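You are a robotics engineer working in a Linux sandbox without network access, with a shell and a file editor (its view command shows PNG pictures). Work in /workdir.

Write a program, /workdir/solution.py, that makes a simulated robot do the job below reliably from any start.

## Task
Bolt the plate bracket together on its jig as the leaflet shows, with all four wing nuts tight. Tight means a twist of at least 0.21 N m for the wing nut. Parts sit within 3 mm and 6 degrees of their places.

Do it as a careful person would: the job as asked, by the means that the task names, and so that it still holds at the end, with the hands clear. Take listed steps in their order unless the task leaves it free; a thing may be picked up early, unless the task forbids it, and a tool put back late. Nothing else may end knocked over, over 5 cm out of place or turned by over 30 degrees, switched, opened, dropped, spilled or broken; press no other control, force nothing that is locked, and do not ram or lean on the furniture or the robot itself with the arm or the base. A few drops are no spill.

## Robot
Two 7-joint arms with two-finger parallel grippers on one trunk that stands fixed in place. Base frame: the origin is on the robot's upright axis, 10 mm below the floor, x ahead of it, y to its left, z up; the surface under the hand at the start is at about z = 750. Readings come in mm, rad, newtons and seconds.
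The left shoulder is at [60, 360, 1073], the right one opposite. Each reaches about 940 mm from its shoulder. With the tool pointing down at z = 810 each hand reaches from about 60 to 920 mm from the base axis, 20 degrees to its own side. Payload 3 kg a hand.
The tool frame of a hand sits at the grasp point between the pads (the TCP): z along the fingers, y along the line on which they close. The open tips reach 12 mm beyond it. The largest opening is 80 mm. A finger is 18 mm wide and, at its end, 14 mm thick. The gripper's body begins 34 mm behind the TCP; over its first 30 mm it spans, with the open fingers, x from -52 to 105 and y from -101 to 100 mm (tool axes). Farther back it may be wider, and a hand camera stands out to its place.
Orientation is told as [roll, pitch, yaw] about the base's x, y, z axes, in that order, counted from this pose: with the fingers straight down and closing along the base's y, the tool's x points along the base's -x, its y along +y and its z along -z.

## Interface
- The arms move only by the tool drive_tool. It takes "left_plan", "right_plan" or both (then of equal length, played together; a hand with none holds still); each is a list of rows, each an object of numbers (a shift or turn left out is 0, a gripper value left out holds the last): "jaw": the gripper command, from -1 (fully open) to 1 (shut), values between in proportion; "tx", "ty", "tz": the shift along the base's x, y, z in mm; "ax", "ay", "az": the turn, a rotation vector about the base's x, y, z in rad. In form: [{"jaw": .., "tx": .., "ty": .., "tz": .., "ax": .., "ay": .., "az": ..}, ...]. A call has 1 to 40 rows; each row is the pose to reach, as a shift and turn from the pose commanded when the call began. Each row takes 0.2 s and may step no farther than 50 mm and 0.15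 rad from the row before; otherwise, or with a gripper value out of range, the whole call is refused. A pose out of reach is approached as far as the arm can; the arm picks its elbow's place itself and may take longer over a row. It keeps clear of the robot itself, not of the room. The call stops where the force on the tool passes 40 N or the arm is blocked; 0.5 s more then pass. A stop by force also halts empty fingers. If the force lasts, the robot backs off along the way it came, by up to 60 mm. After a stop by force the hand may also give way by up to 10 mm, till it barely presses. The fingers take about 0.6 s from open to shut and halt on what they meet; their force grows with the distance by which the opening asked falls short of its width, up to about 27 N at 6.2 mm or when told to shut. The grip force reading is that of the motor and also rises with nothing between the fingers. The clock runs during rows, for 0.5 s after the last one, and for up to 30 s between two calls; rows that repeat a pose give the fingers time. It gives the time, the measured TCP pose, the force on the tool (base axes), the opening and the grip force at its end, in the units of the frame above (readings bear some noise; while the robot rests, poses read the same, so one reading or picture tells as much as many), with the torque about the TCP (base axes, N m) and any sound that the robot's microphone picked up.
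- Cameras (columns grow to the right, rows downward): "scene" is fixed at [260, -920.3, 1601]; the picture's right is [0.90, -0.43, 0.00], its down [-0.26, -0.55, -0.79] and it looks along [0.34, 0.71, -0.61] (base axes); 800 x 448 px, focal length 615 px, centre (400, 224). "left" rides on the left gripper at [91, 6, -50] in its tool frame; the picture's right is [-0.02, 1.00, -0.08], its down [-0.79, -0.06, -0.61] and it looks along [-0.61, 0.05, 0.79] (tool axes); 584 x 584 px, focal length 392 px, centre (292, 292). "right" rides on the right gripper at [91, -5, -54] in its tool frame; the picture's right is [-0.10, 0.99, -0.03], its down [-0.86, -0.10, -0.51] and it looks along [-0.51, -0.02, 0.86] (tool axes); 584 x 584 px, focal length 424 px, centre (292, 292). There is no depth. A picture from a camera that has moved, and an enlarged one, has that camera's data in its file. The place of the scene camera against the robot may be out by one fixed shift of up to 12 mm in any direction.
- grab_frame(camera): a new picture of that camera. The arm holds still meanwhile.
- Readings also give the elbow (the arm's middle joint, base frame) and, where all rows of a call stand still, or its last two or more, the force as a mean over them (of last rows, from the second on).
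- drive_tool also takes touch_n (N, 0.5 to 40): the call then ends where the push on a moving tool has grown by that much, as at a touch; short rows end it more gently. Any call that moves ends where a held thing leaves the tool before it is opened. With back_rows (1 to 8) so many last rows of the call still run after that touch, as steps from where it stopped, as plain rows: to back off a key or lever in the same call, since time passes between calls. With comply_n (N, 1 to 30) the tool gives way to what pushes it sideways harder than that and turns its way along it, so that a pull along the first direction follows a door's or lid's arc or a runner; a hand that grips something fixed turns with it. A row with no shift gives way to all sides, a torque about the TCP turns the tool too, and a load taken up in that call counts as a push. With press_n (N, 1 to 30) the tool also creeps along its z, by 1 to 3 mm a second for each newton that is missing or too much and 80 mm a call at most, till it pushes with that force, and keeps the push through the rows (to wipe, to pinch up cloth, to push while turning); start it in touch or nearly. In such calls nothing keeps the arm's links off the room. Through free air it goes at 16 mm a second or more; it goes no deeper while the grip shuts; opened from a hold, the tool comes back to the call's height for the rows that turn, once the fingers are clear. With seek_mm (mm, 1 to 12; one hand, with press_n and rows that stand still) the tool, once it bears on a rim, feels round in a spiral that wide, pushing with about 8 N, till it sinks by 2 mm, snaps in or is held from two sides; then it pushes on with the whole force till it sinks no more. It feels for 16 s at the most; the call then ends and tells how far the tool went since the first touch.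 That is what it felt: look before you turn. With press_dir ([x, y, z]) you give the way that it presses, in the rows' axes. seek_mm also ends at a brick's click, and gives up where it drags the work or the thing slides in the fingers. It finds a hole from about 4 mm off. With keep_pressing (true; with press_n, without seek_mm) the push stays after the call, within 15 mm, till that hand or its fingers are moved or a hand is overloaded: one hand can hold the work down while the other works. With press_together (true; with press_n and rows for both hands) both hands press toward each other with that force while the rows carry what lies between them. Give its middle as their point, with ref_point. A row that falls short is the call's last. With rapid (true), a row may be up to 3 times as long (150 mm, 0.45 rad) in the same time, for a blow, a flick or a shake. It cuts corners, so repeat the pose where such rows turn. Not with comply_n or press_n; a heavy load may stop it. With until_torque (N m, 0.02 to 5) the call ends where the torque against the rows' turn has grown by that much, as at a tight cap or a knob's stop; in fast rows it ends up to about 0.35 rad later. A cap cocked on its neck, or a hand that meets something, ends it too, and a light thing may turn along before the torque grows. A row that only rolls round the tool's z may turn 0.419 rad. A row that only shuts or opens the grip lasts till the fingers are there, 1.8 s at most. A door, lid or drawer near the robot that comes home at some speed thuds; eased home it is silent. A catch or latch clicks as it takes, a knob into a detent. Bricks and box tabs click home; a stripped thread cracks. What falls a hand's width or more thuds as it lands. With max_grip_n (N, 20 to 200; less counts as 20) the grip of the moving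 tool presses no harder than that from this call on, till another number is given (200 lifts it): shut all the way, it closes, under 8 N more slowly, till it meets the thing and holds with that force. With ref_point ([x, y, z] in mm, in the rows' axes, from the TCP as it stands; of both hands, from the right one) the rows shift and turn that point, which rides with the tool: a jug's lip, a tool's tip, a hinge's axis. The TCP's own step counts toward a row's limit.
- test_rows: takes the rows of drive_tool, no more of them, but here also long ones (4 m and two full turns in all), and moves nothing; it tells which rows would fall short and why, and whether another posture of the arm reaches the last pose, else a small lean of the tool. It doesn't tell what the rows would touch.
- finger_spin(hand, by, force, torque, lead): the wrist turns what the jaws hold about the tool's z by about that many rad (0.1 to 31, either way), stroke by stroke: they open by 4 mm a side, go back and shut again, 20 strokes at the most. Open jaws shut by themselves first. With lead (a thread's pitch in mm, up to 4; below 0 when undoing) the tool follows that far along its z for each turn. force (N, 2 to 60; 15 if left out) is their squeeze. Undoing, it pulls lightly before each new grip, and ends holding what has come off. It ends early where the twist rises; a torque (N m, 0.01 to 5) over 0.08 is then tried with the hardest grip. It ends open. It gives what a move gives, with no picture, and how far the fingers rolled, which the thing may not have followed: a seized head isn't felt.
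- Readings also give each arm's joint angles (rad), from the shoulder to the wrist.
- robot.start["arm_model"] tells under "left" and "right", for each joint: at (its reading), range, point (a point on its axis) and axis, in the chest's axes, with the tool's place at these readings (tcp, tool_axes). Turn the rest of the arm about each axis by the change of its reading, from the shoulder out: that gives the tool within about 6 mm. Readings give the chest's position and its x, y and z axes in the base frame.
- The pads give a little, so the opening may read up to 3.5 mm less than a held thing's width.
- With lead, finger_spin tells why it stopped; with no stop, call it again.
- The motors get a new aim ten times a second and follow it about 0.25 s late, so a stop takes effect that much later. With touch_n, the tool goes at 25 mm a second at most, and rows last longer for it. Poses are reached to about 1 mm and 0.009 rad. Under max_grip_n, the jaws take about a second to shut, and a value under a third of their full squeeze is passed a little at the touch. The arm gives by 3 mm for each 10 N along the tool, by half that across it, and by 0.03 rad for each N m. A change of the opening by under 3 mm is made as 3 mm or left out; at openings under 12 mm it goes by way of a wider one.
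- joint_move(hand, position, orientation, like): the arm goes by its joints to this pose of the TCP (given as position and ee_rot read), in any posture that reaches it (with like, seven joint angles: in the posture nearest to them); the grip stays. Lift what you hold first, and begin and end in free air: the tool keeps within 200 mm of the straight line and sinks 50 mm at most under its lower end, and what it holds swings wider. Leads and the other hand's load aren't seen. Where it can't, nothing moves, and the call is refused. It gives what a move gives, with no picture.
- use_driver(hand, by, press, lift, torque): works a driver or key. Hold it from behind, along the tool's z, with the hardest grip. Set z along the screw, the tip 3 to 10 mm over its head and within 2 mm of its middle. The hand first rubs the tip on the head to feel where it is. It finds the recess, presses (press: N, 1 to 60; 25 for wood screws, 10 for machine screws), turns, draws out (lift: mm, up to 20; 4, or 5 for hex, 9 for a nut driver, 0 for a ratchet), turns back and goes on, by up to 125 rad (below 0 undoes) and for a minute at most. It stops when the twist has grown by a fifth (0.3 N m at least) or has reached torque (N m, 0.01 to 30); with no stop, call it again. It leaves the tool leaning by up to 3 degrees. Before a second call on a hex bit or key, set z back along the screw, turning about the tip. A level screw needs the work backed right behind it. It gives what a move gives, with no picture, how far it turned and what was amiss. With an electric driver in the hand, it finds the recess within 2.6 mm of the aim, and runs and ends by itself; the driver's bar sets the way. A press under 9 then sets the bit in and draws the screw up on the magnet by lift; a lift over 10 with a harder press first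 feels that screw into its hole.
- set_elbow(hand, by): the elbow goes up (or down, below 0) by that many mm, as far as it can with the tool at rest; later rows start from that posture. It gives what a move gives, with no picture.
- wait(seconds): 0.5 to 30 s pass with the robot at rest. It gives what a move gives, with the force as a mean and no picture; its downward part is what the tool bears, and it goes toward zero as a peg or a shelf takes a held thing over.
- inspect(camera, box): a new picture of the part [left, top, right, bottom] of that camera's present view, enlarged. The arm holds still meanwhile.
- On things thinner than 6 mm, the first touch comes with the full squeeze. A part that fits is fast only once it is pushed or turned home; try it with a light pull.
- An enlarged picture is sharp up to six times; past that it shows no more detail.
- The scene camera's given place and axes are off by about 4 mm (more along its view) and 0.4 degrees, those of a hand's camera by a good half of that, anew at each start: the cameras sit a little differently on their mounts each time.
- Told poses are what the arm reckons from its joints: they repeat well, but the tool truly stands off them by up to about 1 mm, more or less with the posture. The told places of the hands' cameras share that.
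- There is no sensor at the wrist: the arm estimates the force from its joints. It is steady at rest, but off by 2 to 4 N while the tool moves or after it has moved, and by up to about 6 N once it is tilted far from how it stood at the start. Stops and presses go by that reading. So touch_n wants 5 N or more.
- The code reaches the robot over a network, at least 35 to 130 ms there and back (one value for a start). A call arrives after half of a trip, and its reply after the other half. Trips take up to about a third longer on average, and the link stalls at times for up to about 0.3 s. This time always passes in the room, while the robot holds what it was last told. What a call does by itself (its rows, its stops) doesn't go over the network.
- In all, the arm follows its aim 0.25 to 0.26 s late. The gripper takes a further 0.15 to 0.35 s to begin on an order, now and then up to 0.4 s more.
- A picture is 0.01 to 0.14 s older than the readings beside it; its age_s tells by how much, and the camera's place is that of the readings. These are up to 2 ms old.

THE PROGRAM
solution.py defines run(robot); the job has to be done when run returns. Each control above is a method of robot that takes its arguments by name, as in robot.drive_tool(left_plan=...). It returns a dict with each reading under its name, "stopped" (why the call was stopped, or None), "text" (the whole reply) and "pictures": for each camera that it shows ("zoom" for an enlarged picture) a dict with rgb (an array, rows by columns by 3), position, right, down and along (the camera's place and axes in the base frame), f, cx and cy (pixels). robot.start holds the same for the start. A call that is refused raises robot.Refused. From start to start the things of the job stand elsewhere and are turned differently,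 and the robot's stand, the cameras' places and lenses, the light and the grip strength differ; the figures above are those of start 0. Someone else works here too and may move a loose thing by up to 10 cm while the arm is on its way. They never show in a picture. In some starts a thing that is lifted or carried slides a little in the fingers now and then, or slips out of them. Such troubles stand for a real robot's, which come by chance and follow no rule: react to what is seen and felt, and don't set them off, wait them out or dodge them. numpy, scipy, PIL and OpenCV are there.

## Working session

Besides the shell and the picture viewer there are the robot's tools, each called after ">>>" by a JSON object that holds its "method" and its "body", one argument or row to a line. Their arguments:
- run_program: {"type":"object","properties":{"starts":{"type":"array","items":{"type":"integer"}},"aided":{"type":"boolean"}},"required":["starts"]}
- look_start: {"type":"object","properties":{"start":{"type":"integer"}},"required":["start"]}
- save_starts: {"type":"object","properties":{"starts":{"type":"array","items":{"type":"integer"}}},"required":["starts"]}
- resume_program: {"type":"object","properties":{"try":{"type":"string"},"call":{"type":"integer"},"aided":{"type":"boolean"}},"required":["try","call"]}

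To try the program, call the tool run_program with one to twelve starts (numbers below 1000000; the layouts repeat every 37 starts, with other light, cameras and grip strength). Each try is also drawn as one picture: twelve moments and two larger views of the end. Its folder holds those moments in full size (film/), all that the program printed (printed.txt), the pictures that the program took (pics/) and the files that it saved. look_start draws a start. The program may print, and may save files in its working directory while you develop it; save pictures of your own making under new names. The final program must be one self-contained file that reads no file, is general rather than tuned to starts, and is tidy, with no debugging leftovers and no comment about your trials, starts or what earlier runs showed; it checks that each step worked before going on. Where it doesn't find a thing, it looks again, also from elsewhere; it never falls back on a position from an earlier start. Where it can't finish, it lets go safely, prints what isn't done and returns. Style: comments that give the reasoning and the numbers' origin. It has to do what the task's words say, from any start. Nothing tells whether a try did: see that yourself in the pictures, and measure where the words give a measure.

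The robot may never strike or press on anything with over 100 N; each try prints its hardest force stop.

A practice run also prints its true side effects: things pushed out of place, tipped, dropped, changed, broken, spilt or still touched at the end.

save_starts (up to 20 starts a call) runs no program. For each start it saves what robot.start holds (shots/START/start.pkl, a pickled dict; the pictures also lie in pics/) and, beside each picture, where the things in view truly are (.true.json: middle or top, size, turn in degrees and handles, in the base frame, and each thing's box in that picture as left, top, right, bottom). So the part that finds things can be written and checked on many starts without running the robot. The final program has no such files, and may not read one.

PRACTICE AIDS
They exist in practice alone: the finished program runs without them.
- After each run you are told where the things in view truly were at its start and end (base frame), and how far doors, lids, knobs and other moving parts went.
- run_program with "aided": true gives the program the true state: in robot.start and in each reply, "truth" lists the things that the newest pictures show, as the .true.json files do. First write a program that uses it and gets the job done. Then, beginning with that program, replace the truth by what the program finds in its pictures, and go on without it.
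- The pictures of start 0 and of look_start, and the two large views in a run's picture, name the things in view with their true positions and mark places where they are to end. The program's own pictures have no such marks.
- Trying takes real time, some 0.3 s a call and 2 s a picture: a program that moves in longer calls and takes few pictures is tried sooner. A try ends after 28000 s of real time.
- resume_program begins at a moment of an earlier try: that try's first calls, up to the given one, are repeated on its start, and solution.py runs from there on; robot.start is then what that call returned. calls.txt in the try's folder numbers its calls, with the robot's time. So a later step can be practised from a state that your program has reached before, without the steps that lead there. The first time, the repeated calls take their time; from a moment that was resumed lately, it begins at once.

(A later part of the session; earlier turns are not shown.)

```bash
cd /workdir && cat src/a_base.py src/b_shape.py src/c_kit.py
```

```text
import collections
import contextlib
import copy
import functools
import itertools

import cv2
import numpy as np
from scipy.optimize import least_squares
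from scipy.spatial.transform import Rotation

# ---------------------------------------------------------------------------
# Poses: 4x4 matrices in the base frame, mm and rad.
# ---------------------------------------------------------------------------

UP = np.array([0.0, 0.0, 1.0])
DEG = np.pi / 180


def shift(x, y=None, z=None):
    pose = np.eye(4)
    pose[:3, 3] = x if y is None else (x, y, z)
    return pose


def turn(x, y=None, z=None):
    pose = np.eye(4)
    pose[:3, :3] = cv2.Rodrigues(np.array(x if y is None else (x, y, z), float))[0]
    return pose


def inverse(pose):
    back = np.eye(4)
    back[:3, :3] = pose[:3, :3].T
    back[:3, 3] = -pose[:3, :3].T @ pose[:3, 3]
    return back


def apply(pose, points):
    return np.asarray(points, float) @ pose[:3, :3].T + pose[:3, 3]


def rotvec(pose):
    return Rotation.from_matrix(pose[:3, :3]).as_rotvec()


def placed(pose, point):
    """The pose's orientation at another point."""
    pose = pose.copy()
    pose[:3, 3] = point
    return pose


def about(point, rotation):
    """The motion that turns things about a point."""
    return shift(point) @ rotation @ shift(-np.asarray(point))


def unit(vector):
    return vector / np.maximum(np.linalg.norm(vector, axis=-1, keepdims=True), 1e-9)


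def wrap(angle, period=2 * np.pi):
    return (angle + period / 2) % period - period / 2


def heading(vector):
    return np.arctan2(vector[1], vector[0])


def tilt(pose):
    return np.arccos(np.clip(pose[2, 2], -1, 1))


def aligning(a, b):
    """The shortest turn that takes direction a to direction b."""
    axis = np.cross(a, b)
    return turn(unit(axis) * np.arctan2(np.linalg.norm(axis), np.dot(a, b)))


DOWN = turn(0, np.pi, 0)  # fingers straight down, hand camera on the robot's side
YAWS = [turn(0, 0, k * 15 * DEG) for k in range(24)]


# ---------------------------------------------------------------------------
# Shapes: unions of convex solids, with the edges that a camera can see.
# ---------------------------------------------------------------------------

def ring(radius, z, corners=24, x=0.0, y=0.0):
    angles = np.arange(corners) * 2 * np.pi / corners
    return np.c_[x + radius * np.cos(angles), y + radius * np.sin(angles), np.full(corners, z)]


def oblong(half_x, half_y, z, radius=0.0, x=0.0, y=0.0):
    """A rectangle, its corners rounded by the radius."""
    points = []
    for quarter, (sx, sy) in enumerate(((1, 1), (-1, 1), (-1, -1), (1, -1))):
        for angle in (quarter + np.linspace(0, 1, 5 if radius else 1)) * np.pi / 2:
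            points.append((x + sx * (half_x - radius) + radius * np.cos(angle),
                           y + sy * (half_y - radius) + radius * np.sin(angle), z))
    return np.array(points)


def prism(outline, height):
    return outline, outline + height * UP


def block(xs, ys, zs):
    return prism(oblong(np.ptp(xs) / 2, np.ptp(ys) / 2, min(zs), 0, np.mean(xs), np.mean(ys)), np.ptp(zs))


class Shape:
    """Solids are pairs of outlines joined corner by corner. Rims are outlines
    drawn on a face (the mouths of holes), each with that face's normal."""

    def __init__(self, solids, rims=(), spacing=0.8):
        self.solids, self.spacing = solids, spacing
        self.planes = []
        edges = []
        for low, high in solids:
            middle = (low.mean(0) + high.mean(0)) / 2
            low_next, high_next = np.roll(low, -1, 0), np.roll(high, -1, 0)
            sides = unit(np.cross(low_next - low, high - low))
            sides *= np.sign(np.sum(sides * (low - middle), 1))[:, None]
            cap = unit(np.cross(low, low_next).sum(0))
            cap *= np.sign(cap @ (high[0] - middle))
            self.planes.append((np.vstack([sides, cap, -cap]),
                                np.r_[np.sum(sides * low, 1), cap @ high[0], -cap @ low[0]]))
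            for i, side in enumerate(sides):
                edges += [(low[i], low_next[i], side, -cap), (high[i], high_next[i], side, cap),
                          (low[i], high[i], side, sides[i - 1])]
        for outline, normal in rims:
            edges += [(a, b, normal, np.zeros(3)) for a, b in zip(outline, np.roll(outline, -1, 0))]
        samples = []
        for a, b, one, other in edges:
            count = max(1, round(np.linalg.norm(b - a) / spacing))
            samples += [(a + (b - a) * (k + 0.5) / count, unit(b - a), one, other) for k in range(count)]
        self.points, self.tangents, self.one, self.other = np.array(samples).transpose(1, 0, 2)
        self.sharp = np.sum(self.one * self.other, 1) < np.cos(40 * DEG)
        self.corners = np.vstack([np.vstack(solid) for solid in solids])
        self.middle = (self.corners.min(0) + self.corners.max(0)) / 2
        self.radius = np.linalg.norm(self.corners - self.middle, axis=1).max()

    def hides(self, points, eye):
        """Which points have a solid between them and the eye (all in the shape's frame)."""
        hidden = np.zeros(len(points), bool)
        for normals, offsets in self.planes:
            room = offsets - 0.03 - points @ normals.T  # shrunk, so that no edge hides itself
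            rate = (eye - points) @ normals.T
            crossing = room / np.where(np.abs(rate) < 1e-9, 1e-9, rate)
            hidden |= np.where(rate < 0, crossing, 0).max(1) < np.where(rate < 0, 1, crossing).min(1)
        return hidden

    def distance(self, points):
        """A lower bound of each point's distance from the shape; below 0 inside."""
        return np.min([(points @ normals.T - offsets).max(1) for normals, offsets in self.planes], 0)

    def edges(self, pose, eye):
        """Points and tangents of the outline and the creases seen from the eye."""
        eye = apply(inverse(pose), eye)
        one = np.sum((eye - self.points) * self.one, 1) > 0
        other = np.sum((eye - self.points) * self.other, 1) > 0
        seen = np.flatnonzero((one ^ other) | (self.sharp & one & other))
        seen = seen[~self.hides(self.points[seen], eye)]
        # Edges seen end-on would crowd into a few pixels and count many times over.
        cells = np.round(unit(self.points[seen] - eye) * np.linalg.norm(self.middle - eye) / (0.7 * self.spacing))
        seen = seen[np.sort(np.unique(cells @ (1, 1e4, 1e8), return_index=True)[1])]
        return apply(pose, self.points[seen]), self.tangents[seen] @ pose[:3, :3].T

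    def ragged(self, pose):
        return False


# ---------------------------------------------------------------------------
# The kit, measured in close-up pictures. A part's frame has its origin in the
# middle of its foot and z up as it is assembled. The board's frame lies on the
# board's top under the middle of the jig, y along the row of sockets.
# ---------------------------------------------------------------------------

HEX = 1 / np.sqrt(3)  # a hexagon's corner radius for each mm across its flats
STATIONS = (-90.0, -30.0, 30.0, 90.0)  # sockets along the jig, holes along the plates
TABLE = -9.0
TABLE_EDGE = -255.0
TABLE_END = 580.0
JIG_TOP = 10.0
SOCKET_TOP = 21.6
SOCKET_FLOOR = 17.8
REST_TOP = 14.0
PEG_TOP = 9.7
BOLT_LENGTH = 38.8
PITCH = 1.0  # of an M6 thread
PEGS = [shift(-86, -170 - 58 * k, 0) for k in range(4)]
WOOD_RINGS = [shift(55, -170 - 58 * k, 0) for k in range(4)]
CRADLES = [shift(-136, 0, REST_TOP)] + [shift(-40, y, REST_TOP) @ turn(0, 0, np.pi / 2) for y in (200, 310)]
RESTS = [cradle @ shift(0, y, -REST_TOP) for cradle in CRADLES for y in (-60, 60)]  # two bear each sheet
LABEL = oblong(9, 60, 0, 0, -210.5)
SLOT_RIMS = [oblong(2.5, 15, 3, 2.4, x, y) for x in (-17, 17) for y in (-60, 60)]
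WING = np.array([(4, 1.1), (10.9, 3.3), (16.1, 11.1), (15.3, 14.8), (13.4, 16.5), (9.1, 15.9), (4, 6.1)])


def tube(radius, bore, height):
    """The solid and the two rims of a bored cylinder."""
    return [prism(ring(radius, 0), height)], [(ring(bore, 0), -UP), (ring(bore, height), UP)]


def sheet(thickness, slots):
    holes = [ring(3.6, thickness, 24, 0, y) for y in STATIONS]
    return Shape([prism(oblong(28, 104, 0, 9), thickness)], [(rim, UP) for rim in holes + slots], 2.0)


def wing_nut():
    hub, rims = tube(6.5, 3.25, 8.0)
    wings = [tuple(np.c_[side * WING[:, 0], np.full(len(WING), y), WING[:, 1]] for y in (-1.27, 1.27))
             for side in (1, -1)]
    return Shape(hub + wings, rims)


def bolt_end(length, radius=3.0):
    """The chamfered end of a bolt's shank, as far as it stands out."""
    chamfer = ring(radius, BOLT_LENGTH + 2 - radius)
    return [(ring(radius, BOLT_LENGTH - length), chamfer), (chamfer, ring(2, BOLT_LENGTH))]


class BoltShape(Shape):
    """A camera sees into a lying bolt's thread: the outline is ragged, and slimmer on average."""

    def __init__(self):
        head = [prism(ring(10 * HEX, 0, 6), 3.9)]
        super().__init__(head + bolt_end(BOLT_LENGTH - 3.9))
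        self.slim = Shape(head + bolt_end(BOLT_LENGTH - 3.9, 2.7))

    def ragged(self, pose):
        return abs(pose[2, 2]) < 0.8

    def edges(self, pose, eye):
        return self.slim.edges(pose, eye) if self.ragged(pose) else super().edges(pose, eye)

    @staticmethod
    def thread(pose, eye):
        """Points all over the shank, and the way that the thread runs there."""
        across = np.tile(unit(np.cross(pose[:3, 2], pose[:3, 3] - eye)), (70, 1))
        axis = apply(pose, np.outer(np.linspace(6, BOLT_LENGTH - 2, 70), UP))
        return axis + np.resize((-1.6, 0, 1.6), (70, 1)) * across, across


def leaflet():
    """A card that leans back, with the frame and the dark panel that are printed on it."""
    lean = turn(0, -60 * DEG, 0)
    drawn = [oblong(133, 205, 0, 0, 141), oblong(34, 92.5, 0, 0, 46, -102.5)]
    return Shape([tuple(apply(lean, face) for face in block((0, 305), (-214, 214), (-1, 0)))],
                 [(apply(lean, outline), lean[:3, 2]) for outline in drawn], 6)


BOARD = Shape([block((-225, 104), (-389, 389), (TABLE, 0))], [(LABEL, UP)], 2)
JIG = Shape([block((-45, 45), (-120, 120), (0, JIG_TOP))]
            + [prism(ring(10.4, JIG_TOP, 24, 0, y), SOCKET_TOP - JIG_TOP) for y in STATIONS], spacing=4)
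SOCKET = Shape([prism(ring(10.4, JIG_TOP), SOCKET_TOP - JIG_TOP)], [(ring(10.6 * HEX, SOCKET_TOP, 6), UP)], 0.6)
WOOD_RING = Shape(*tube(11, 6.5, 5))
PEG = Shape([prism(ring(5.3, 0), PEG_TOP), prism(ring(2.3, PEG_TOP), 2)])
REST = Shape([block((-24, 24), (-5, 5), (0, REST_TOP))])
LEAFLET = leaflet()
SLOTS = Shape([prism(rim, 0.01) for rim in SLOT_RIMS], spacing=2)
BOLT_TIP = Shape(bolt_end(6), spacing=0.4)
# Bolt and washer are of one metal, so the bolt's end alone is hard to make out on it.
BOLT_IN_WASHER = Shape(bolt_end(6.4) + [prism(ring(9, BOLT_LENGTH - 8), 1.6)], [(ring(3.3, BOLT_LENGTH - 6.4), UP)], 0.5)


class Kind:
    """A kind of part: how many there are, in how many turns about its axis it looks the
    same (24 for round), and how else it can lie or lean, as (tilt, roll) in degrees."""

    def __init__(self, name, shape, count, fold, lying=(), leaning=()):
        self.name, self.shape, self.count, self.fold = name, shape, count, fold
        self.height = shape.corners[:, 2].max()
        yaws = [turn(0, 0, yaw * DEG) for yaw in np.arange(0, 360, 7.5 if self.height > 30 else 15)]
        self.standing = [self.resting(yaw) for yaw in YAWS[:24 // fold]]
        self.lying, self.leaning = ([self.resting(yaw @ turn(0, lean * DEG, 0) @ turn(0, 0, roll * DEG))
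                                     for lean, roll in attitudes for yaw in yaws] for attitudes in (lying, leaning))
        self.steady_tilts = np.array([0] + [lean * DEG for lean, _ in lying])

    def rests_level(self, pose, slack=8):
        """Whether the part could stay in this attitude on a level top, give or take so many degrees."""
        return np.abs(self.steady_tilts - tilt(pose)).min() < slack * DEG

    def resting(self, attitude):
        """The pose with its middle over the origin and its lowest point on z = 0."""
        pose = placed(attitude, 0) @ shift(-self.shape.middle)
        return shift(0, 0, -apply(pose, self.shape.corners)[:, 2].min()) @ pose


BOLT = Kind("bolt", BoltShape(), 4, 6, [(93.4, 30)], [(lean, 30) for lean in (20, 45, 70, 116, 140, 165)])
PLATE = Kind("plate", sheet(3, SLOT_RIMS), 2, 2)
LINER = Kind("liner", sheet(5, []), 1, 2)
SPACER = Kind("spacer", Shape(*tube(9, 3.5, 16)), 4, 24, [(90, 0)], [(lean, 0) for lean in range(15, 90, 15)])
WASHER = Kind("washer", Shape(*tube(9, 3.3, 1.6)), 4, 24, [], [(lean, 0) for lean in range(15, 75, 15)])
NUT = Kind("wing nut", wing_nut(), 4, 2,  # it rests on its hub and one wing, both wings, or the wings alone
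           [(90, 73), (90, 90), (90, 107), (120, 90), (180, 0)],
           itertools.product(range(20, 161, 28), range(0, 180, 30)))
SHEETS, SMALL_PARTS = (PLATE, LINER), (BOLT, SPACER, WASHER, NUT)

# A part that is there has about 0.85 of its edges borne out; clutter seldom gives more than 0.45.
HINTED, SEEN, SURE = 0.38, 0.5, 0.72


class Part:
    def __init__(self, kind, pose, support, eye=None):
        self.kind, self.shape, self.pose, self.support = kind, kind.shape, pose, support
        self.eye = eye  # as long as it has been seen from one place only
        self.seat = None  # once it is fitted
        self.staged = False  # set down by the robot where it is easy to take
        self.failed_grips = []

    @property
    def middle(self):
        return apply(self.pose, self.shape.middle)

    @property
    def certain(self):
        """Whether one view is proof enough of it."""
        return self.support > SURE and self.kind.rests_level(self.pose)

    @property
    def upright(self):
        return tilt(self.pose) < 25 * DEG or self.kind in (PLATE, LINER, WASHER)
```

```bash
cd /workdir && cat src/d_view.py src/e_arm.py
```

```text
# ---------------------------------------------------------------------------
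# Seeing. Colours and light change and bright metal mirrors its surroundings,
# so things are found by their edges: those are crisp, while shadows and the
# wood's grain are soft.
# ---------------------------------------------------------------------------

def crisp_gradients(image):
    """Colour gradients along columns and rows, less their smooth part."""
    band = cv2.GaussianBlur(image, (0, 0), 1.0) - cv2.GaussianBlur(image, (0, 0), 4.0)
    return cv2.Sobel(band, -1, 1, 0, scale=1 / 8), cv2.Sobel(band, -1, 0, 1, scale=1 / 8)


def sample(image, pixels):
    pixels = (pixels - 0.5).astype(np.float32)  # a pixel's middle is half a pixel in
    return cv2.remap(image, pixels[..., 0], pixels[..., 1], cv2.INTER_LINEAR, borderMode=cv2.BORDER_REPLICATE)


def camera_pose(picture):
    left, _, right = np.linalg.svd(np.c_[picture["right"], picture["down"], picture["along"]])
    pose = shift(picture["position"])
    pose[:3, :3] = left @ right
    return pose


class View:
    """A picture, its camera's pose and the (shape, pose) pairs known to block it."""

    def __init__(self, rgb, focal, centre, pose, screens=()):
        self.rgb, self.focal, self.centre, self.pose = rgb, focal, np.array(centre), pose
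        self.screens = list(screens)
        self.reductions = {}

    @property
    def eye(self):
        return self.pose[:3, 3]

    def gradients(self):
        """Scaled so that 1 is a faint edge: three times the picture's grain."""
        across, down = crisp_gradients(self.rgb.astype(np.float32))
        grain = np.percentile(np.sqrt((across ** 2 + down ** 2).sum(2))[::3, ::3], 40)
        return np.array([across, down]) / max(3 * grain, 0.8)

    def edge_pixels(self):
        """A mask of thin edges, and the direction across the edge at each pixel."""
        across, down = self.gradients
        xx, yy, xy = (across * across).sum(2), (down * down).sum(2), (across * down).sum(2)
        strength, angle = np.sqrt(xx + yy), np.arctan2(2 * xy, xx - yy) / 2
        thin = cv2.Canny(*[(100 * strength * part).astype(np.int16) for part in (np.cos(angle), np.sin(angle))],
                         100, 160, L2gradient=True)
        return (thin > 0) & (strength > 0.3 * cv2.dilate(strength, np.ones((15, 15), np.uint8))), angle

    @property
    def strong_edges(self):
        """Edges without the ragged rims of shadows, which are under 6 grey levels a pixel."""
        return self.edge_pixels[0] & (np.square(self.gradients).sum((0, 3)) > 2.5 ** 2)

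    def masked(self, mask):
        """The view with the edges under a mask left out of any search."""
        view = View(self.rgb, self.focal, self.centre, self.pose, self.screens)
        view.gradients, view.edge_pixels = self.gradients, (self.edge_pixels[0] & (mask == 0), self.edge_pixels[1])
        return view

    def edge_distances(self):
        """For each of 12 directions, the distance (px) to the nearest edge that runs so."""
        edges, angle = self.edge_pixels
        distances = np.array([cv2.distanceTransform(
            (~(edges & (np.abs(wrap(angle - k * np.pi / 12, np.pi)) < 20 * DEG))).astype(np.uint8), cv2.DIST_L2, 3)
            for k in range(12)])
        distances[:, [0, -1]] = distances[:, :, [0, -1]] = 999  # the border stands for all that is beyond it
        return np.minimum(distances, 999)

    def seen_from(self, frame):
        """The same picture, with its poses counted from another frame."""
        view = copy.copy(self)
        view.pose = inverse(frame) @ self.pose
        view.screens = [(shape, inverse(frame) @ pose) for shape, pose in self.screens]
        return view

    def smoothed(self, shape, pose):
        """The view in which a shape's outline is smooth: pixels of a third of its pitch blur a thread away."""
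        factor = round(PITCH / 3 / self.pixel_size(pose[:3, 3]))
        if factor < 2 or not shape.ragged(pose):
            return self
        if factor not in self.reductions:
            self.reductions[factor] = View(cv2.resize(self.rgb, None, None, 1 / factor, 1 / factor, cv2.INTER_AREA),
                                           self.focal / factor, self.centre / factor, self.pose)
        view = self.reductions[factor]
        view.pose, view.screens = self.pose, self.screens
        return view

    def project(self, points):
        local = apply(inverse(self.pose), points)
        return self.centre + self.focal * local[..., :2] / np.maximum(local[..., 2:], 1)

    def fill(self, mask, solids, pose):
        for solid in solids:
            outline = self.project(apply(pose, np.vstack(solid))).clip(-30000, 30000)
            cv2.fillConvexPoly(mask, cv2.convexHull(outline.astype(np.int32)), 1)

    def trace(self, mask, shape, pose, margin, value):
        """Mark the pixels within the margin (mm) of the shape's edges."""
        points = shape.edges(pose, self.eye)[0]
        for point in points[self.frames(self.project(points))]:
            cv2.circle(mask, self.project(point).astype(int).tolist(), int(1 + margin / self.pixel_size(point)), value, -1)

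    def frames(self, pixels):
        return np.all((pixels > 4) & (pixels < np.array(self.rgb.shape[1::-1]) - 4), -1)

    def shows(self, points):
        seen = self.frames(self.project(points))
        for shape, pose in self.screens:
            back = inverse(pose)
            seen[seen] = ~shape.hides(apply(back, points[seen]), apply(back, self.eye))
        return seen

    def edge_offsets(self, shape, pose, reach):
        """For each visible edge point of the shape: the direction across the edge
        and across the line of sight, and how far that way (mm, up to the reach)
        the picture has an edge; NaN where it has none."""
        points, tangents = shape.edges(pose, self.eye)
        seen = self.shows(points)
        points, tangents = points[seen], tangents[seen]
        if not len(points):
            return points, tangents, np.zeros(0)
        sideways = unit(np.cross(tangents, points - self.eye))
        pixels = self.project(points)
        along = unit(self.project(points + 0.1 * tangents) - pixels)
        normals = along[:, ::-1] * (1, -1)
        scale = np.sum((self.project(points + 0.1 * sideways) - pixels) * normals, 1) / 0.1
        span = max(2.0, reach * np.median(np.abs(scale)))
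        steps = np.arange(-np.ceil(span) - 1, np.ceil(span) + 2)
        lines = pixels[:, None] + steps[:, None] * normals[:, None]
        across, down = (sample(gradient, lines) for gradient in self.gradients)
        nx, ny = normals.T[:, :, None, None]
        strength = np.linalg.norm(across * nx + down * ny, axis=2)
        askew = np.linalg.norm(across * ny - down * nx, axis=2)[:, 1:-1]
        before, here, after = strength[:, :-2], strength[:, 1:-1], strength[:, 2:]
        # The filter rings: a strong edge has side lobes of a fifth of its height.
        crest = cv2.dilate(strength, np.ones((1, 13), np.uint8))[:, 1:-1]
        peak = (here >= before) & (here > after) & (here > 1) & (here > 1.5 * askew) & (here > 0.3 * crest)
        merit = peak * np.minimum(here, 4) ** 0.5 * np.exp(-(steps[1:-1] / span) ** 2)
        rows, best = np.arange(len(points)), merit.argmax(1)
        before, here, after = before[rows, best], here[rows, best], after[rows, best]
        found = steps[best + 1] + 0.5 * (before - after) / np.minimum(before - 2 * here + after, -1e-6)
        return points, sideways, np.where(merit[rows, best] > 0, found / scale, np.nan)

    def on_level(self, pixels, z):
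        """Where the lines of sight through the pixels meet a height."""
        flat = (np.asarray(pixels, float) - self.centre) / self.focal
        rays = np.concatenate([flat, np.ones_like(flat[..., :1])], -1) @ self.pose[:3, :3].T
        return self.eye + rays * (z - self.eye[2]) / np.minimum(rays[..., 2:], -1e-3)

    def nearness(self, points, tangents, shifts, slack):
        """For each shift, how near (0 to 1) edge points come to edges in the picture that run their way."""
        seen = np.flatnonzero(self.shows(points))
        if len(seen) < 0.2 * len(points):
            return np.zeros(len(shifts))
        seen = seen[np.linspace(0, len(seen) - 1, 70).astype(int)]
        points = points[seen]
        along = self.project(points + 0.1 * tangents[seen]) - self.project(points)
        directions = np.round(np.arctan2(along[:, 0], -along[:, 1]) * 12 / np.pi).astype(int) % 12
        local = (apply(inverse(self.pose), points).T[:, None].astype(np.float32)
                 + (shifts @ self.pose[:3, :3]).T[..., None].astype(np.float32))
        columns, rows = (np.clip(np.float32(self.centre[k]) + np.float32(self.focal) * local[k] / local[2], 0,
                                 self.rgb.shape[1 - k] - 1).astype(int) for k in (0, 1))
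        gaps = self.edge_distances[directions, rows, columns] * np.float32(self.pixel_size(points.mean(0)) / slack)
        return np.mean(1 / (1 + gaps ** 2), 1)

    def likeness(self, shape, pose, shifts, slack):
        """For each shift of the pose, how much (0 to 1) the picture looks like the shape."""
        outline = self.smoothed(shape, pose).nearness(*shape.edges(pose, self.eye), shifts, slack)
        return self.with_thread(outline, shape, pose, shifts)

    def with_thread(self, score, shape, pose, shifts):
        """A lying bolt mirrors what it lies on and has little outline; its thread makes up for that."""
        if shape.ragged(pose):
            return 0.6 * score + 0.4 * self.nearness(*shape.thread(pose, self.eye), shifts, PITCH / 2)
        return score

    def pixel_size(self, point):
        return np.linalg.norm(point - self.eye) / self.focal

    def support(self, shape, pose):
        """The share of the shape's visible edges that the picture bears out. The direction that is
        borne out least counts half: any long straight edge bears out those that run its way."""
        view = self.smoothed(shape, pose)
        slack = max(0.22, 0.9 * view.pixel_size(pose[:3, 3]))
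        _, sideways, offsets = view.edge_offsets(shape, pose, slack)
        borne = np.abs(offsets) < slack
        share = borne.sum() / max(len(borne), 20)
        points, tangents = shape.edges(pose, self.eye)
        seen, every = ((across @ self.pose[:3, :3] @ ring(1, 0).T) ** 4
                       for across in (sideways, unit(np.cross(tangents, points - self.eye))))
        shares = share + (borne - share) @ seen / np.maximum(every.sum(0), 1)  # hidden edges count as average
        return np.max(self.with_thread((shares.mean() + shares.min()) / 2, shape, pose, np.zeros((1, 3))))

    def allows(self, shape, pose):
        """Whether a small part is all in the picture, isn't seen edge-on (any two lines look like
        that) and has few edges on it that aren't its own. Only a bolt has more: its thread."""
        inside = np.zeros(self.rgb.shape[:2], np.uint8)
        self.fill(inside, shape.solids, pose)
        stray = inside.copy()
        self.trace(stray, shape, pose, 1, 0)
        edges = self.strong_edges
        plain = stray[edges].sum() <= 0.35 * cv2.dilate(inside, np.ones((5, 5), np.uint8))[edges].sum()
        return (self.frames(self.project(apply(pose, shape.corners))).all() and (plain or shape is BOLT.shape)
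                and inside.sum() * self.pixel_size(pose[:3, 3]) ** 2 > 100)


def edge_equations(view, shape, pose, reach):
    """Weighted equations for a small shift and turn of the shape about its middle."""
    points, sideways, offsets = view.edge_offsets(shape, pose, reach)
    found = np.isfinite(offsets)
    points, sideways, offsets = points[found], sideways[found], offsets[found]
    noise = max(reach / 3, 0.5 * view.pixel_size(pose[:3, 3]))
    weights = 1 / np.sqrt(noise ** 2 + offsets ** 2) / 3  # neighbours' errors are alike: 9 count as one
    return points, sideways * weights[:, None], offsets * weights


def fit(views, shape, guess, doubt, reach=2.0):
    """Move the shape's edges onto the pictures' edges. The doubt is that of the guess:
    three shifts and three turns in the base's axes. Gives the pose and its support."""
    pose, moved = guess, np.zeros(6)
    stiffness = np.diag(1 / np.square(doubt))
    for width in np.repeat(np.geomspace(reach, 0.3, 4), 2):
        middle = apply(pose, shape.middle)
        normal, pull = stiffness.copy(), -stiffness @ moved
        for view in views:
            points, sideways, offsets = edge_equations(view.smoothed(shape, pose), shape, pose, width)
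            rows = np.c_[sideways, np.cross(points - middle, sideways)]
            normal += rows.T @ rows
            pull += rows.T @ offsets
        step = np.linalg.solve(normal, pull)
        moved += step
        pose = shift(step[:3]) @ about(middle, turn(step[3:])) @ pose
    return pose, np.mean([view.support(shape, pose) for view in views])


def grid(reach, step, axes=(0, 1)):
    """Shifts that fill a square or a cube along the axes."""
    line = np.arange(-int(reach / step), int(reach / step) + 1) * step
    shifts = np.zeros((len(line) ** len(axes), 3))
    shifts[:, axes] = list(itertools.product(line, repeat=len(axes)))
    return shifts


def search(views, shape, guesses, shifts, doubt, slack=1.0, tries=4):
    """The best fit among the guessed poses, each tried at all the shifts."""
    ranked = []
    for guess in guesses:
        likeness = sum(view.likeness(shape, guess, shifts, slack) for view in views)
        ranked.append((likeness.max(), shift(shifts[likeness.argmax()]) @ guess))
    ranked.sort(key=lambda entry: -entry[0])
    return max((fit(views, shape, guess, doubt, 1.5 * slack) for _, guess in ranked[:tries]),
               key=lambda result: result[1])


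def tumble(views, shape, pose, doubt, spans):
    """Fit a part that may lean on something: try attitudes up to each span (rad) from the best one so far."""
    best = fit(views, shape, pose, doubt, 1)
    for span in spans:
        while best[1] < SURE:
            middle = apply(best[0], shape.middle)
            guesses = [about(middle, turn(angles)) @ best[0]
                       for angles in itertools.product(np.linspace(-span, span, 5), repeat=3)]
            slack = np.sqrt(span * shape.radius / 11)
            other = search(views, shape, guesses, slack * grid(3, 1, range(1 + len(views))), doubt, slack)
            if other[1] < best[1] + 0.03:
                break
            best = other
    return best


def calibrate(views, shape, sightings):
    """Find the error of a camera's told mount from one landmark's pose as each view has
    it: all lines of sight must meet in one point. Gives the correction and that point."""
    rays = [unit(apply(inverse(view.pose) @ pose, shape.corners.max(0) * UP)) for view, pose in zip(views, sightings)]
    point = np.mean([apply(pose, shape.corners.max(0) * UP) for pose in sightings], 0)

    def misfit(x):
        correction = shift(x[:3]) @ turn(x[3:6])
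        misses = [np.cross(ray, apply(inverse(view.pose @ correction), x[6:])) for view, ray in zip(views, rays)]
        # Readings are steady to 0.1 mm; the mount is told to a few mm and 0.25 degrees.
        return np.r_[np.ravel(misses) / 0.15, x[:3] / 4, x[3:6] / 0.004]

    result = least_squares(misfit, np.r_[np.zeros(6), point], loss="soft_l1", f_scale=2)
    return shift(result.x[:3]) @ turn(result.x[3:6]), result.x[6:], result.fun[:-6] * 0.15


# ---------------------------------------------------------------------------
# An arm and its hand. The hand's solids follow the robot's data sheet.
# ---------------------------------------------------------------------------

def skin(solids, spacing):
    """Points that cover the faces of four-sided solids."""
    points = []
    for low, high in solids:
        counts = [int(np.ceil(np.linalg.norm(corner - low[0]) / spacing)) + 1 for corner in (low[1], low[3], high[0])]
        shares = np.array(list(itertools.product(*[np.linspace(0, 1, count) for count in counts])))
        u, v, w = shares[((shares == 0) | (shares == 1)).any(1)].T[:, :, None]
        points.append(sum(share * (face[0] + u * (face[1] - face[0]) + v * (face[3] - face[0]))
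                          for share, face in ((1 - w, low), (w, high))))
    return np.vstack(points)


FINGERTIP = 12.0  # beyond the TCP
PAD = 9.0  # half a finger's width
AIM_STEP = np.array([0.8] * 3 + [0.0087] * 3)  # the smallest shifts and turns that the arm makes
FINGER = Shape([block((-PAD, PAD), (0, 14), (-6, FINGERTIP)),
                (oblong(11, 6, -36, 0, 0, 21), oblong(10, 4, -6, 0, 0, 11.5))], spacing=50)
FINGER_SKIN = np.vstack([skin(FINGER.solids[:1], 3), skin(FINGER.solids[1:], 5)])
BODY_SKIN = np.vstack([skin([block((-31, 31), (-101, 101), (-100, -34)),  # the gripper's body
                             block((-52, -31), (-18, 18), (-85, -40)),  # its plug
                             block((72, 113), (-26, 26), (-85, -48))], 8),  # the camera
                       skin([block((-48, 48), (-48, 48), (-250, -100))], 16)])  # the wrist


@functools.lru_cache(None)
def finger_skin(opening):
    points = FINGER_SKIN + (0, opening / 2, 0)
    return np.vstack([points, points * (-1, -1, 1)])


class Setback(Exception):
    """A step went wrong; it may work after another look."""


class Arm:
    def __init__(self, robot, side):
        self.robot, self.side = robot, side
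        self.read(robot.start)
        self.aim = self.pose  # the commanded pose, which the rows count from
        model = robot.start["arm_model"][side]
        self.shoulder = np.add(model["point"][0], robot.start["chest position"])
        self.roll_range = np.sort(np.array(model["range"][6]) * (1 if side == "left" else -1))
        self.wound_back = self.roll_range[1] - 0.8  # the roll from which nuts are turned
        self.easy_posture = model["at"]
        picture = robot.start["pictures"].get(side) or robot.grab_frame(camera=side)["pictures"][side]
        self.mount = inverse(self.pose) @ camera_pose(picture)
        self.focal, self.picture_size = picture["f"], len(picture["rgb"])
        self.correction = np.eye(4)  # of the camera's told mount
        self.stations = {}  # the sockets' poses as this arm's joints reckon them
        self.idle_torques = []  # readings about the vertical with nothing to resist
        self.load = self.grip = self.hold = None  # the part in the hand, how it was taken, its pose in the tool's frame

    def read(self, reply):
        self.pose = shift(reply[self.side + "_position"])
        self.pose[:3, :3] = Rotation.from_euler("xyz", reply[self.side + "_ee_rot"]).as_matrix() @ DOWN[:3, :3]
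        self.force = np.array(reply[self.side + "_wrist_force"])
        self.torque = np.array(reply[self.side + "_torque"])
        self.width = reply[self.side + "_width"]
        self.joints = np.array(reply[self.side + "_joint angles"])
        return reply["stopped"]

    def bearing(self, point):
        return heading(point - self.shoulder)

    def attitude(self, pose):
        """The tool's lean from the vertical (a rotation vector) and its roll about
        its own axis, counted from the arm's bearing as the last joint counts it."""
        lean = aligning(-UP, pose[:3, 2])
        roll = heading(-(inverse(lean) @ pose)[:3, 0]) - self.bearing(pose[:3, 3])
        return rotvec(lean), wrap(roll - self.roll_range.mean()) + self.roll_range.mean()

    @property
    def roll(self):
        return self.attitude(self.aim)[1]

    def posed(self, point, lean=(0, 0, 0), roll=0.0):
        return shift(point) @ turn(lean) @ turn(0, 0, self.bearing(point) + roll) @ DOWN

    def strain(self, pose):
        """0 for a pose that the arm takes with ease, about 1 for each joint near its limit,
        infinite beyond. The wrist lies 207 mm behind the TCP and 88 mm beside the tool's
        axis; upper arm and forearm span 719 mm. Close by, the forearm hangs steeply,
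        and the wrist can't bend the tool outward past it."""
        along = pose[:3, 2]
        span = pose[:3, 3] - 207 * along - self.shoulder
        stretch = np.linalg.norm(span - 88 * unit(span - (span @ along) * along))
        roll = self.attitude(pose)[1]
        spare_roll = min(roll - self.roll_range[0], self.roll_range[1] - roll)
        outward = np.arcsin(along[:2] @ unit(span[:2]))
        if not 240 < stretch < 712 or spare_roll < 0.25 or outward > np.interp(stretch, (300, 700), (10, 50)) * DEG:
            return np.inf
        return np.interp(stretch, (240, 330, 670, 712), (1, 0, 0, 1)) + np.interp(spare_roll, (0.25, 0.8), (1, 0))

    def effort(self, pose):
        """The seconds that it takes to get to a pose."""
        return max(np.linalg.norm(pose[:3, 3] - self.aim[:3, 3]) / 200, abs(self.attitude(pose)[1] - self.roll) / 0.7)

    def drive(self, poses, opening=None, stride=45.0, swing=0.14, rest=0, **options):
        """Go through the poses in rows of at most stride (mm) and swing (rad), then
        stand still for so many rows. Gives why the arm was stopped, or None."""
        path = [self.aim]
        for pose in poses:
            start = path[-1]
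            way, angle = pose[:3, 3] - start[:3, 3], rotvec(pose @ inverse(start))
            count = int(max(1, np.ceil(np.linalg.norm(way) / stride), np.ceil(np.linalg.norm(angle) / swing)))
            path += [placed(turn(angle * share) @ start, start[:3, 3] + way * share)
                     for share in np.arange(1, count + 1) / count]
        path = path[1:] + path[-1:] * rest
        for first in range(0, len(path), 40):
            part = path[first:first + 40]
            rows = [dict(zip(("tx", "ty", "tz", "ax", "ay", "az"),
                             np.r_[pose[:3, 3] - self.aim[:3, 3], rotvec(pose @ inverse(self.aim))].tolist()))
                    for pose in part]
            if opening is not None:
                rows[0]["jaw"] = float(1 - opening / 40)
            stopped = self.read(self.robot.drive_tool(**{self.side + "_plan": rows}, **options))
            self.aim = self.pose if stopped else part[-1]
            if stopped:
                return stopped
        return None

    def error(self, pose):
        return np.r_[pose[:3, 3] - self.pose[:3, 3], rotvec(pose @ inverse(self.pose))]

    def settle_at(self, pose, via=()):
        """Come as near to a pose in free air as the arm's steps allow; the aim keeps the correction."""
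        stopped = self.drive([*via, pose], stride=12, rest=2)
        miss = self.error(pose)[:3]
        if not stopped and np.abs(miss[:2]).max() > 0.6:
            stopped = self.drive([shift(miss * (np.abs(miss) > 0.6)) @ pose], rest=2)
        return stopped

    def spin(self, angle, sink=0.0, step=0.4, opening=None, **options):
        """Roll about the tool's axis, clockwise as seen from above, and sink by so many mm meanwhile."""
        shares = np.linspace(0, 1, 2 + int(abs(angle) / step))[1:]
        poses = [shift(0, 0, -sink * share) @ self.aim @ turn(0, 0, angle * share) for share in shares]
        try:
            return self.drive(poses, opening, swing=0.41, rest=2, **options)
        except self.robot.Refused:  # only rows that the robot counts as pure rolls may be so long
            return self.drive(poses, opening, rest=2, **options)

    @property
    def twisted(self):
        """Near its base the arm may swing its shoulder half round, and then works at its joints' limits."""
        return np.abs(self.joints[[0, 2]]).max() > 1.8

    def untwist(self):
        orientation = Rotation.from_matrix((self.aim @ DOWN)[:3, :3]).as_euler("xyz")
        with contextlib.suppress(self.robot.Refused):
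            self.read(self.robot.joint_move(hand=self.side, position=self.aim[:3, 3].tolist(),
                                            orientation=orientation.tolist(), like=self.easy_posture))

    def set_opening(self, opening):
        self.drive([self.aim], opening, rest=2)

    def outline(self):
        """Points of the hand and its load, in the tool's frame."""
        load = [apply(self.hold, self.load.shape.corners)] if self.load else []
        return np.vstack([BODY_SKIN, finger_skin(round(self.width)), *load])

    def fingers(self):
        return [(FINGER, self.pose @ turn(0, 0, angle) @ shift(0, self.width / 2, 0)) for angle in (0, np.pi)]

    def look(self, points, margin):
        """An enlarged picture of the points with a margin (mm) round them."""
        local = apply(inverse(self.pose @ self.mount @ self.correction), np.atleast_2d(points))
        pixels = self.picture_size / 2 + self.focal * local[:, :2] / local[:, 2:]
        side = np.ptp(pixels, axis=0).max() + 2 * margin * self.focal / local[:, 2].min()
        side = int(np.clip(side, self.picture_size / 6, self.picture_size))  # sharp up to six times
        corner = np.clip((pixels.min(0) + pixels.max(0) - side) / 2, 0, self.picture_size - side).astype(int)
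        picture = self.robot.inspect(camera=self.side, box=np.r_[corner, corner + side].tolist())["pictures"]["zoom"]
        return View(picture["rgb"], picture["f"], (picture["cx"], picture["cy"]),
                    camera_pose(picture) @ self.correction, self.fingers())
```

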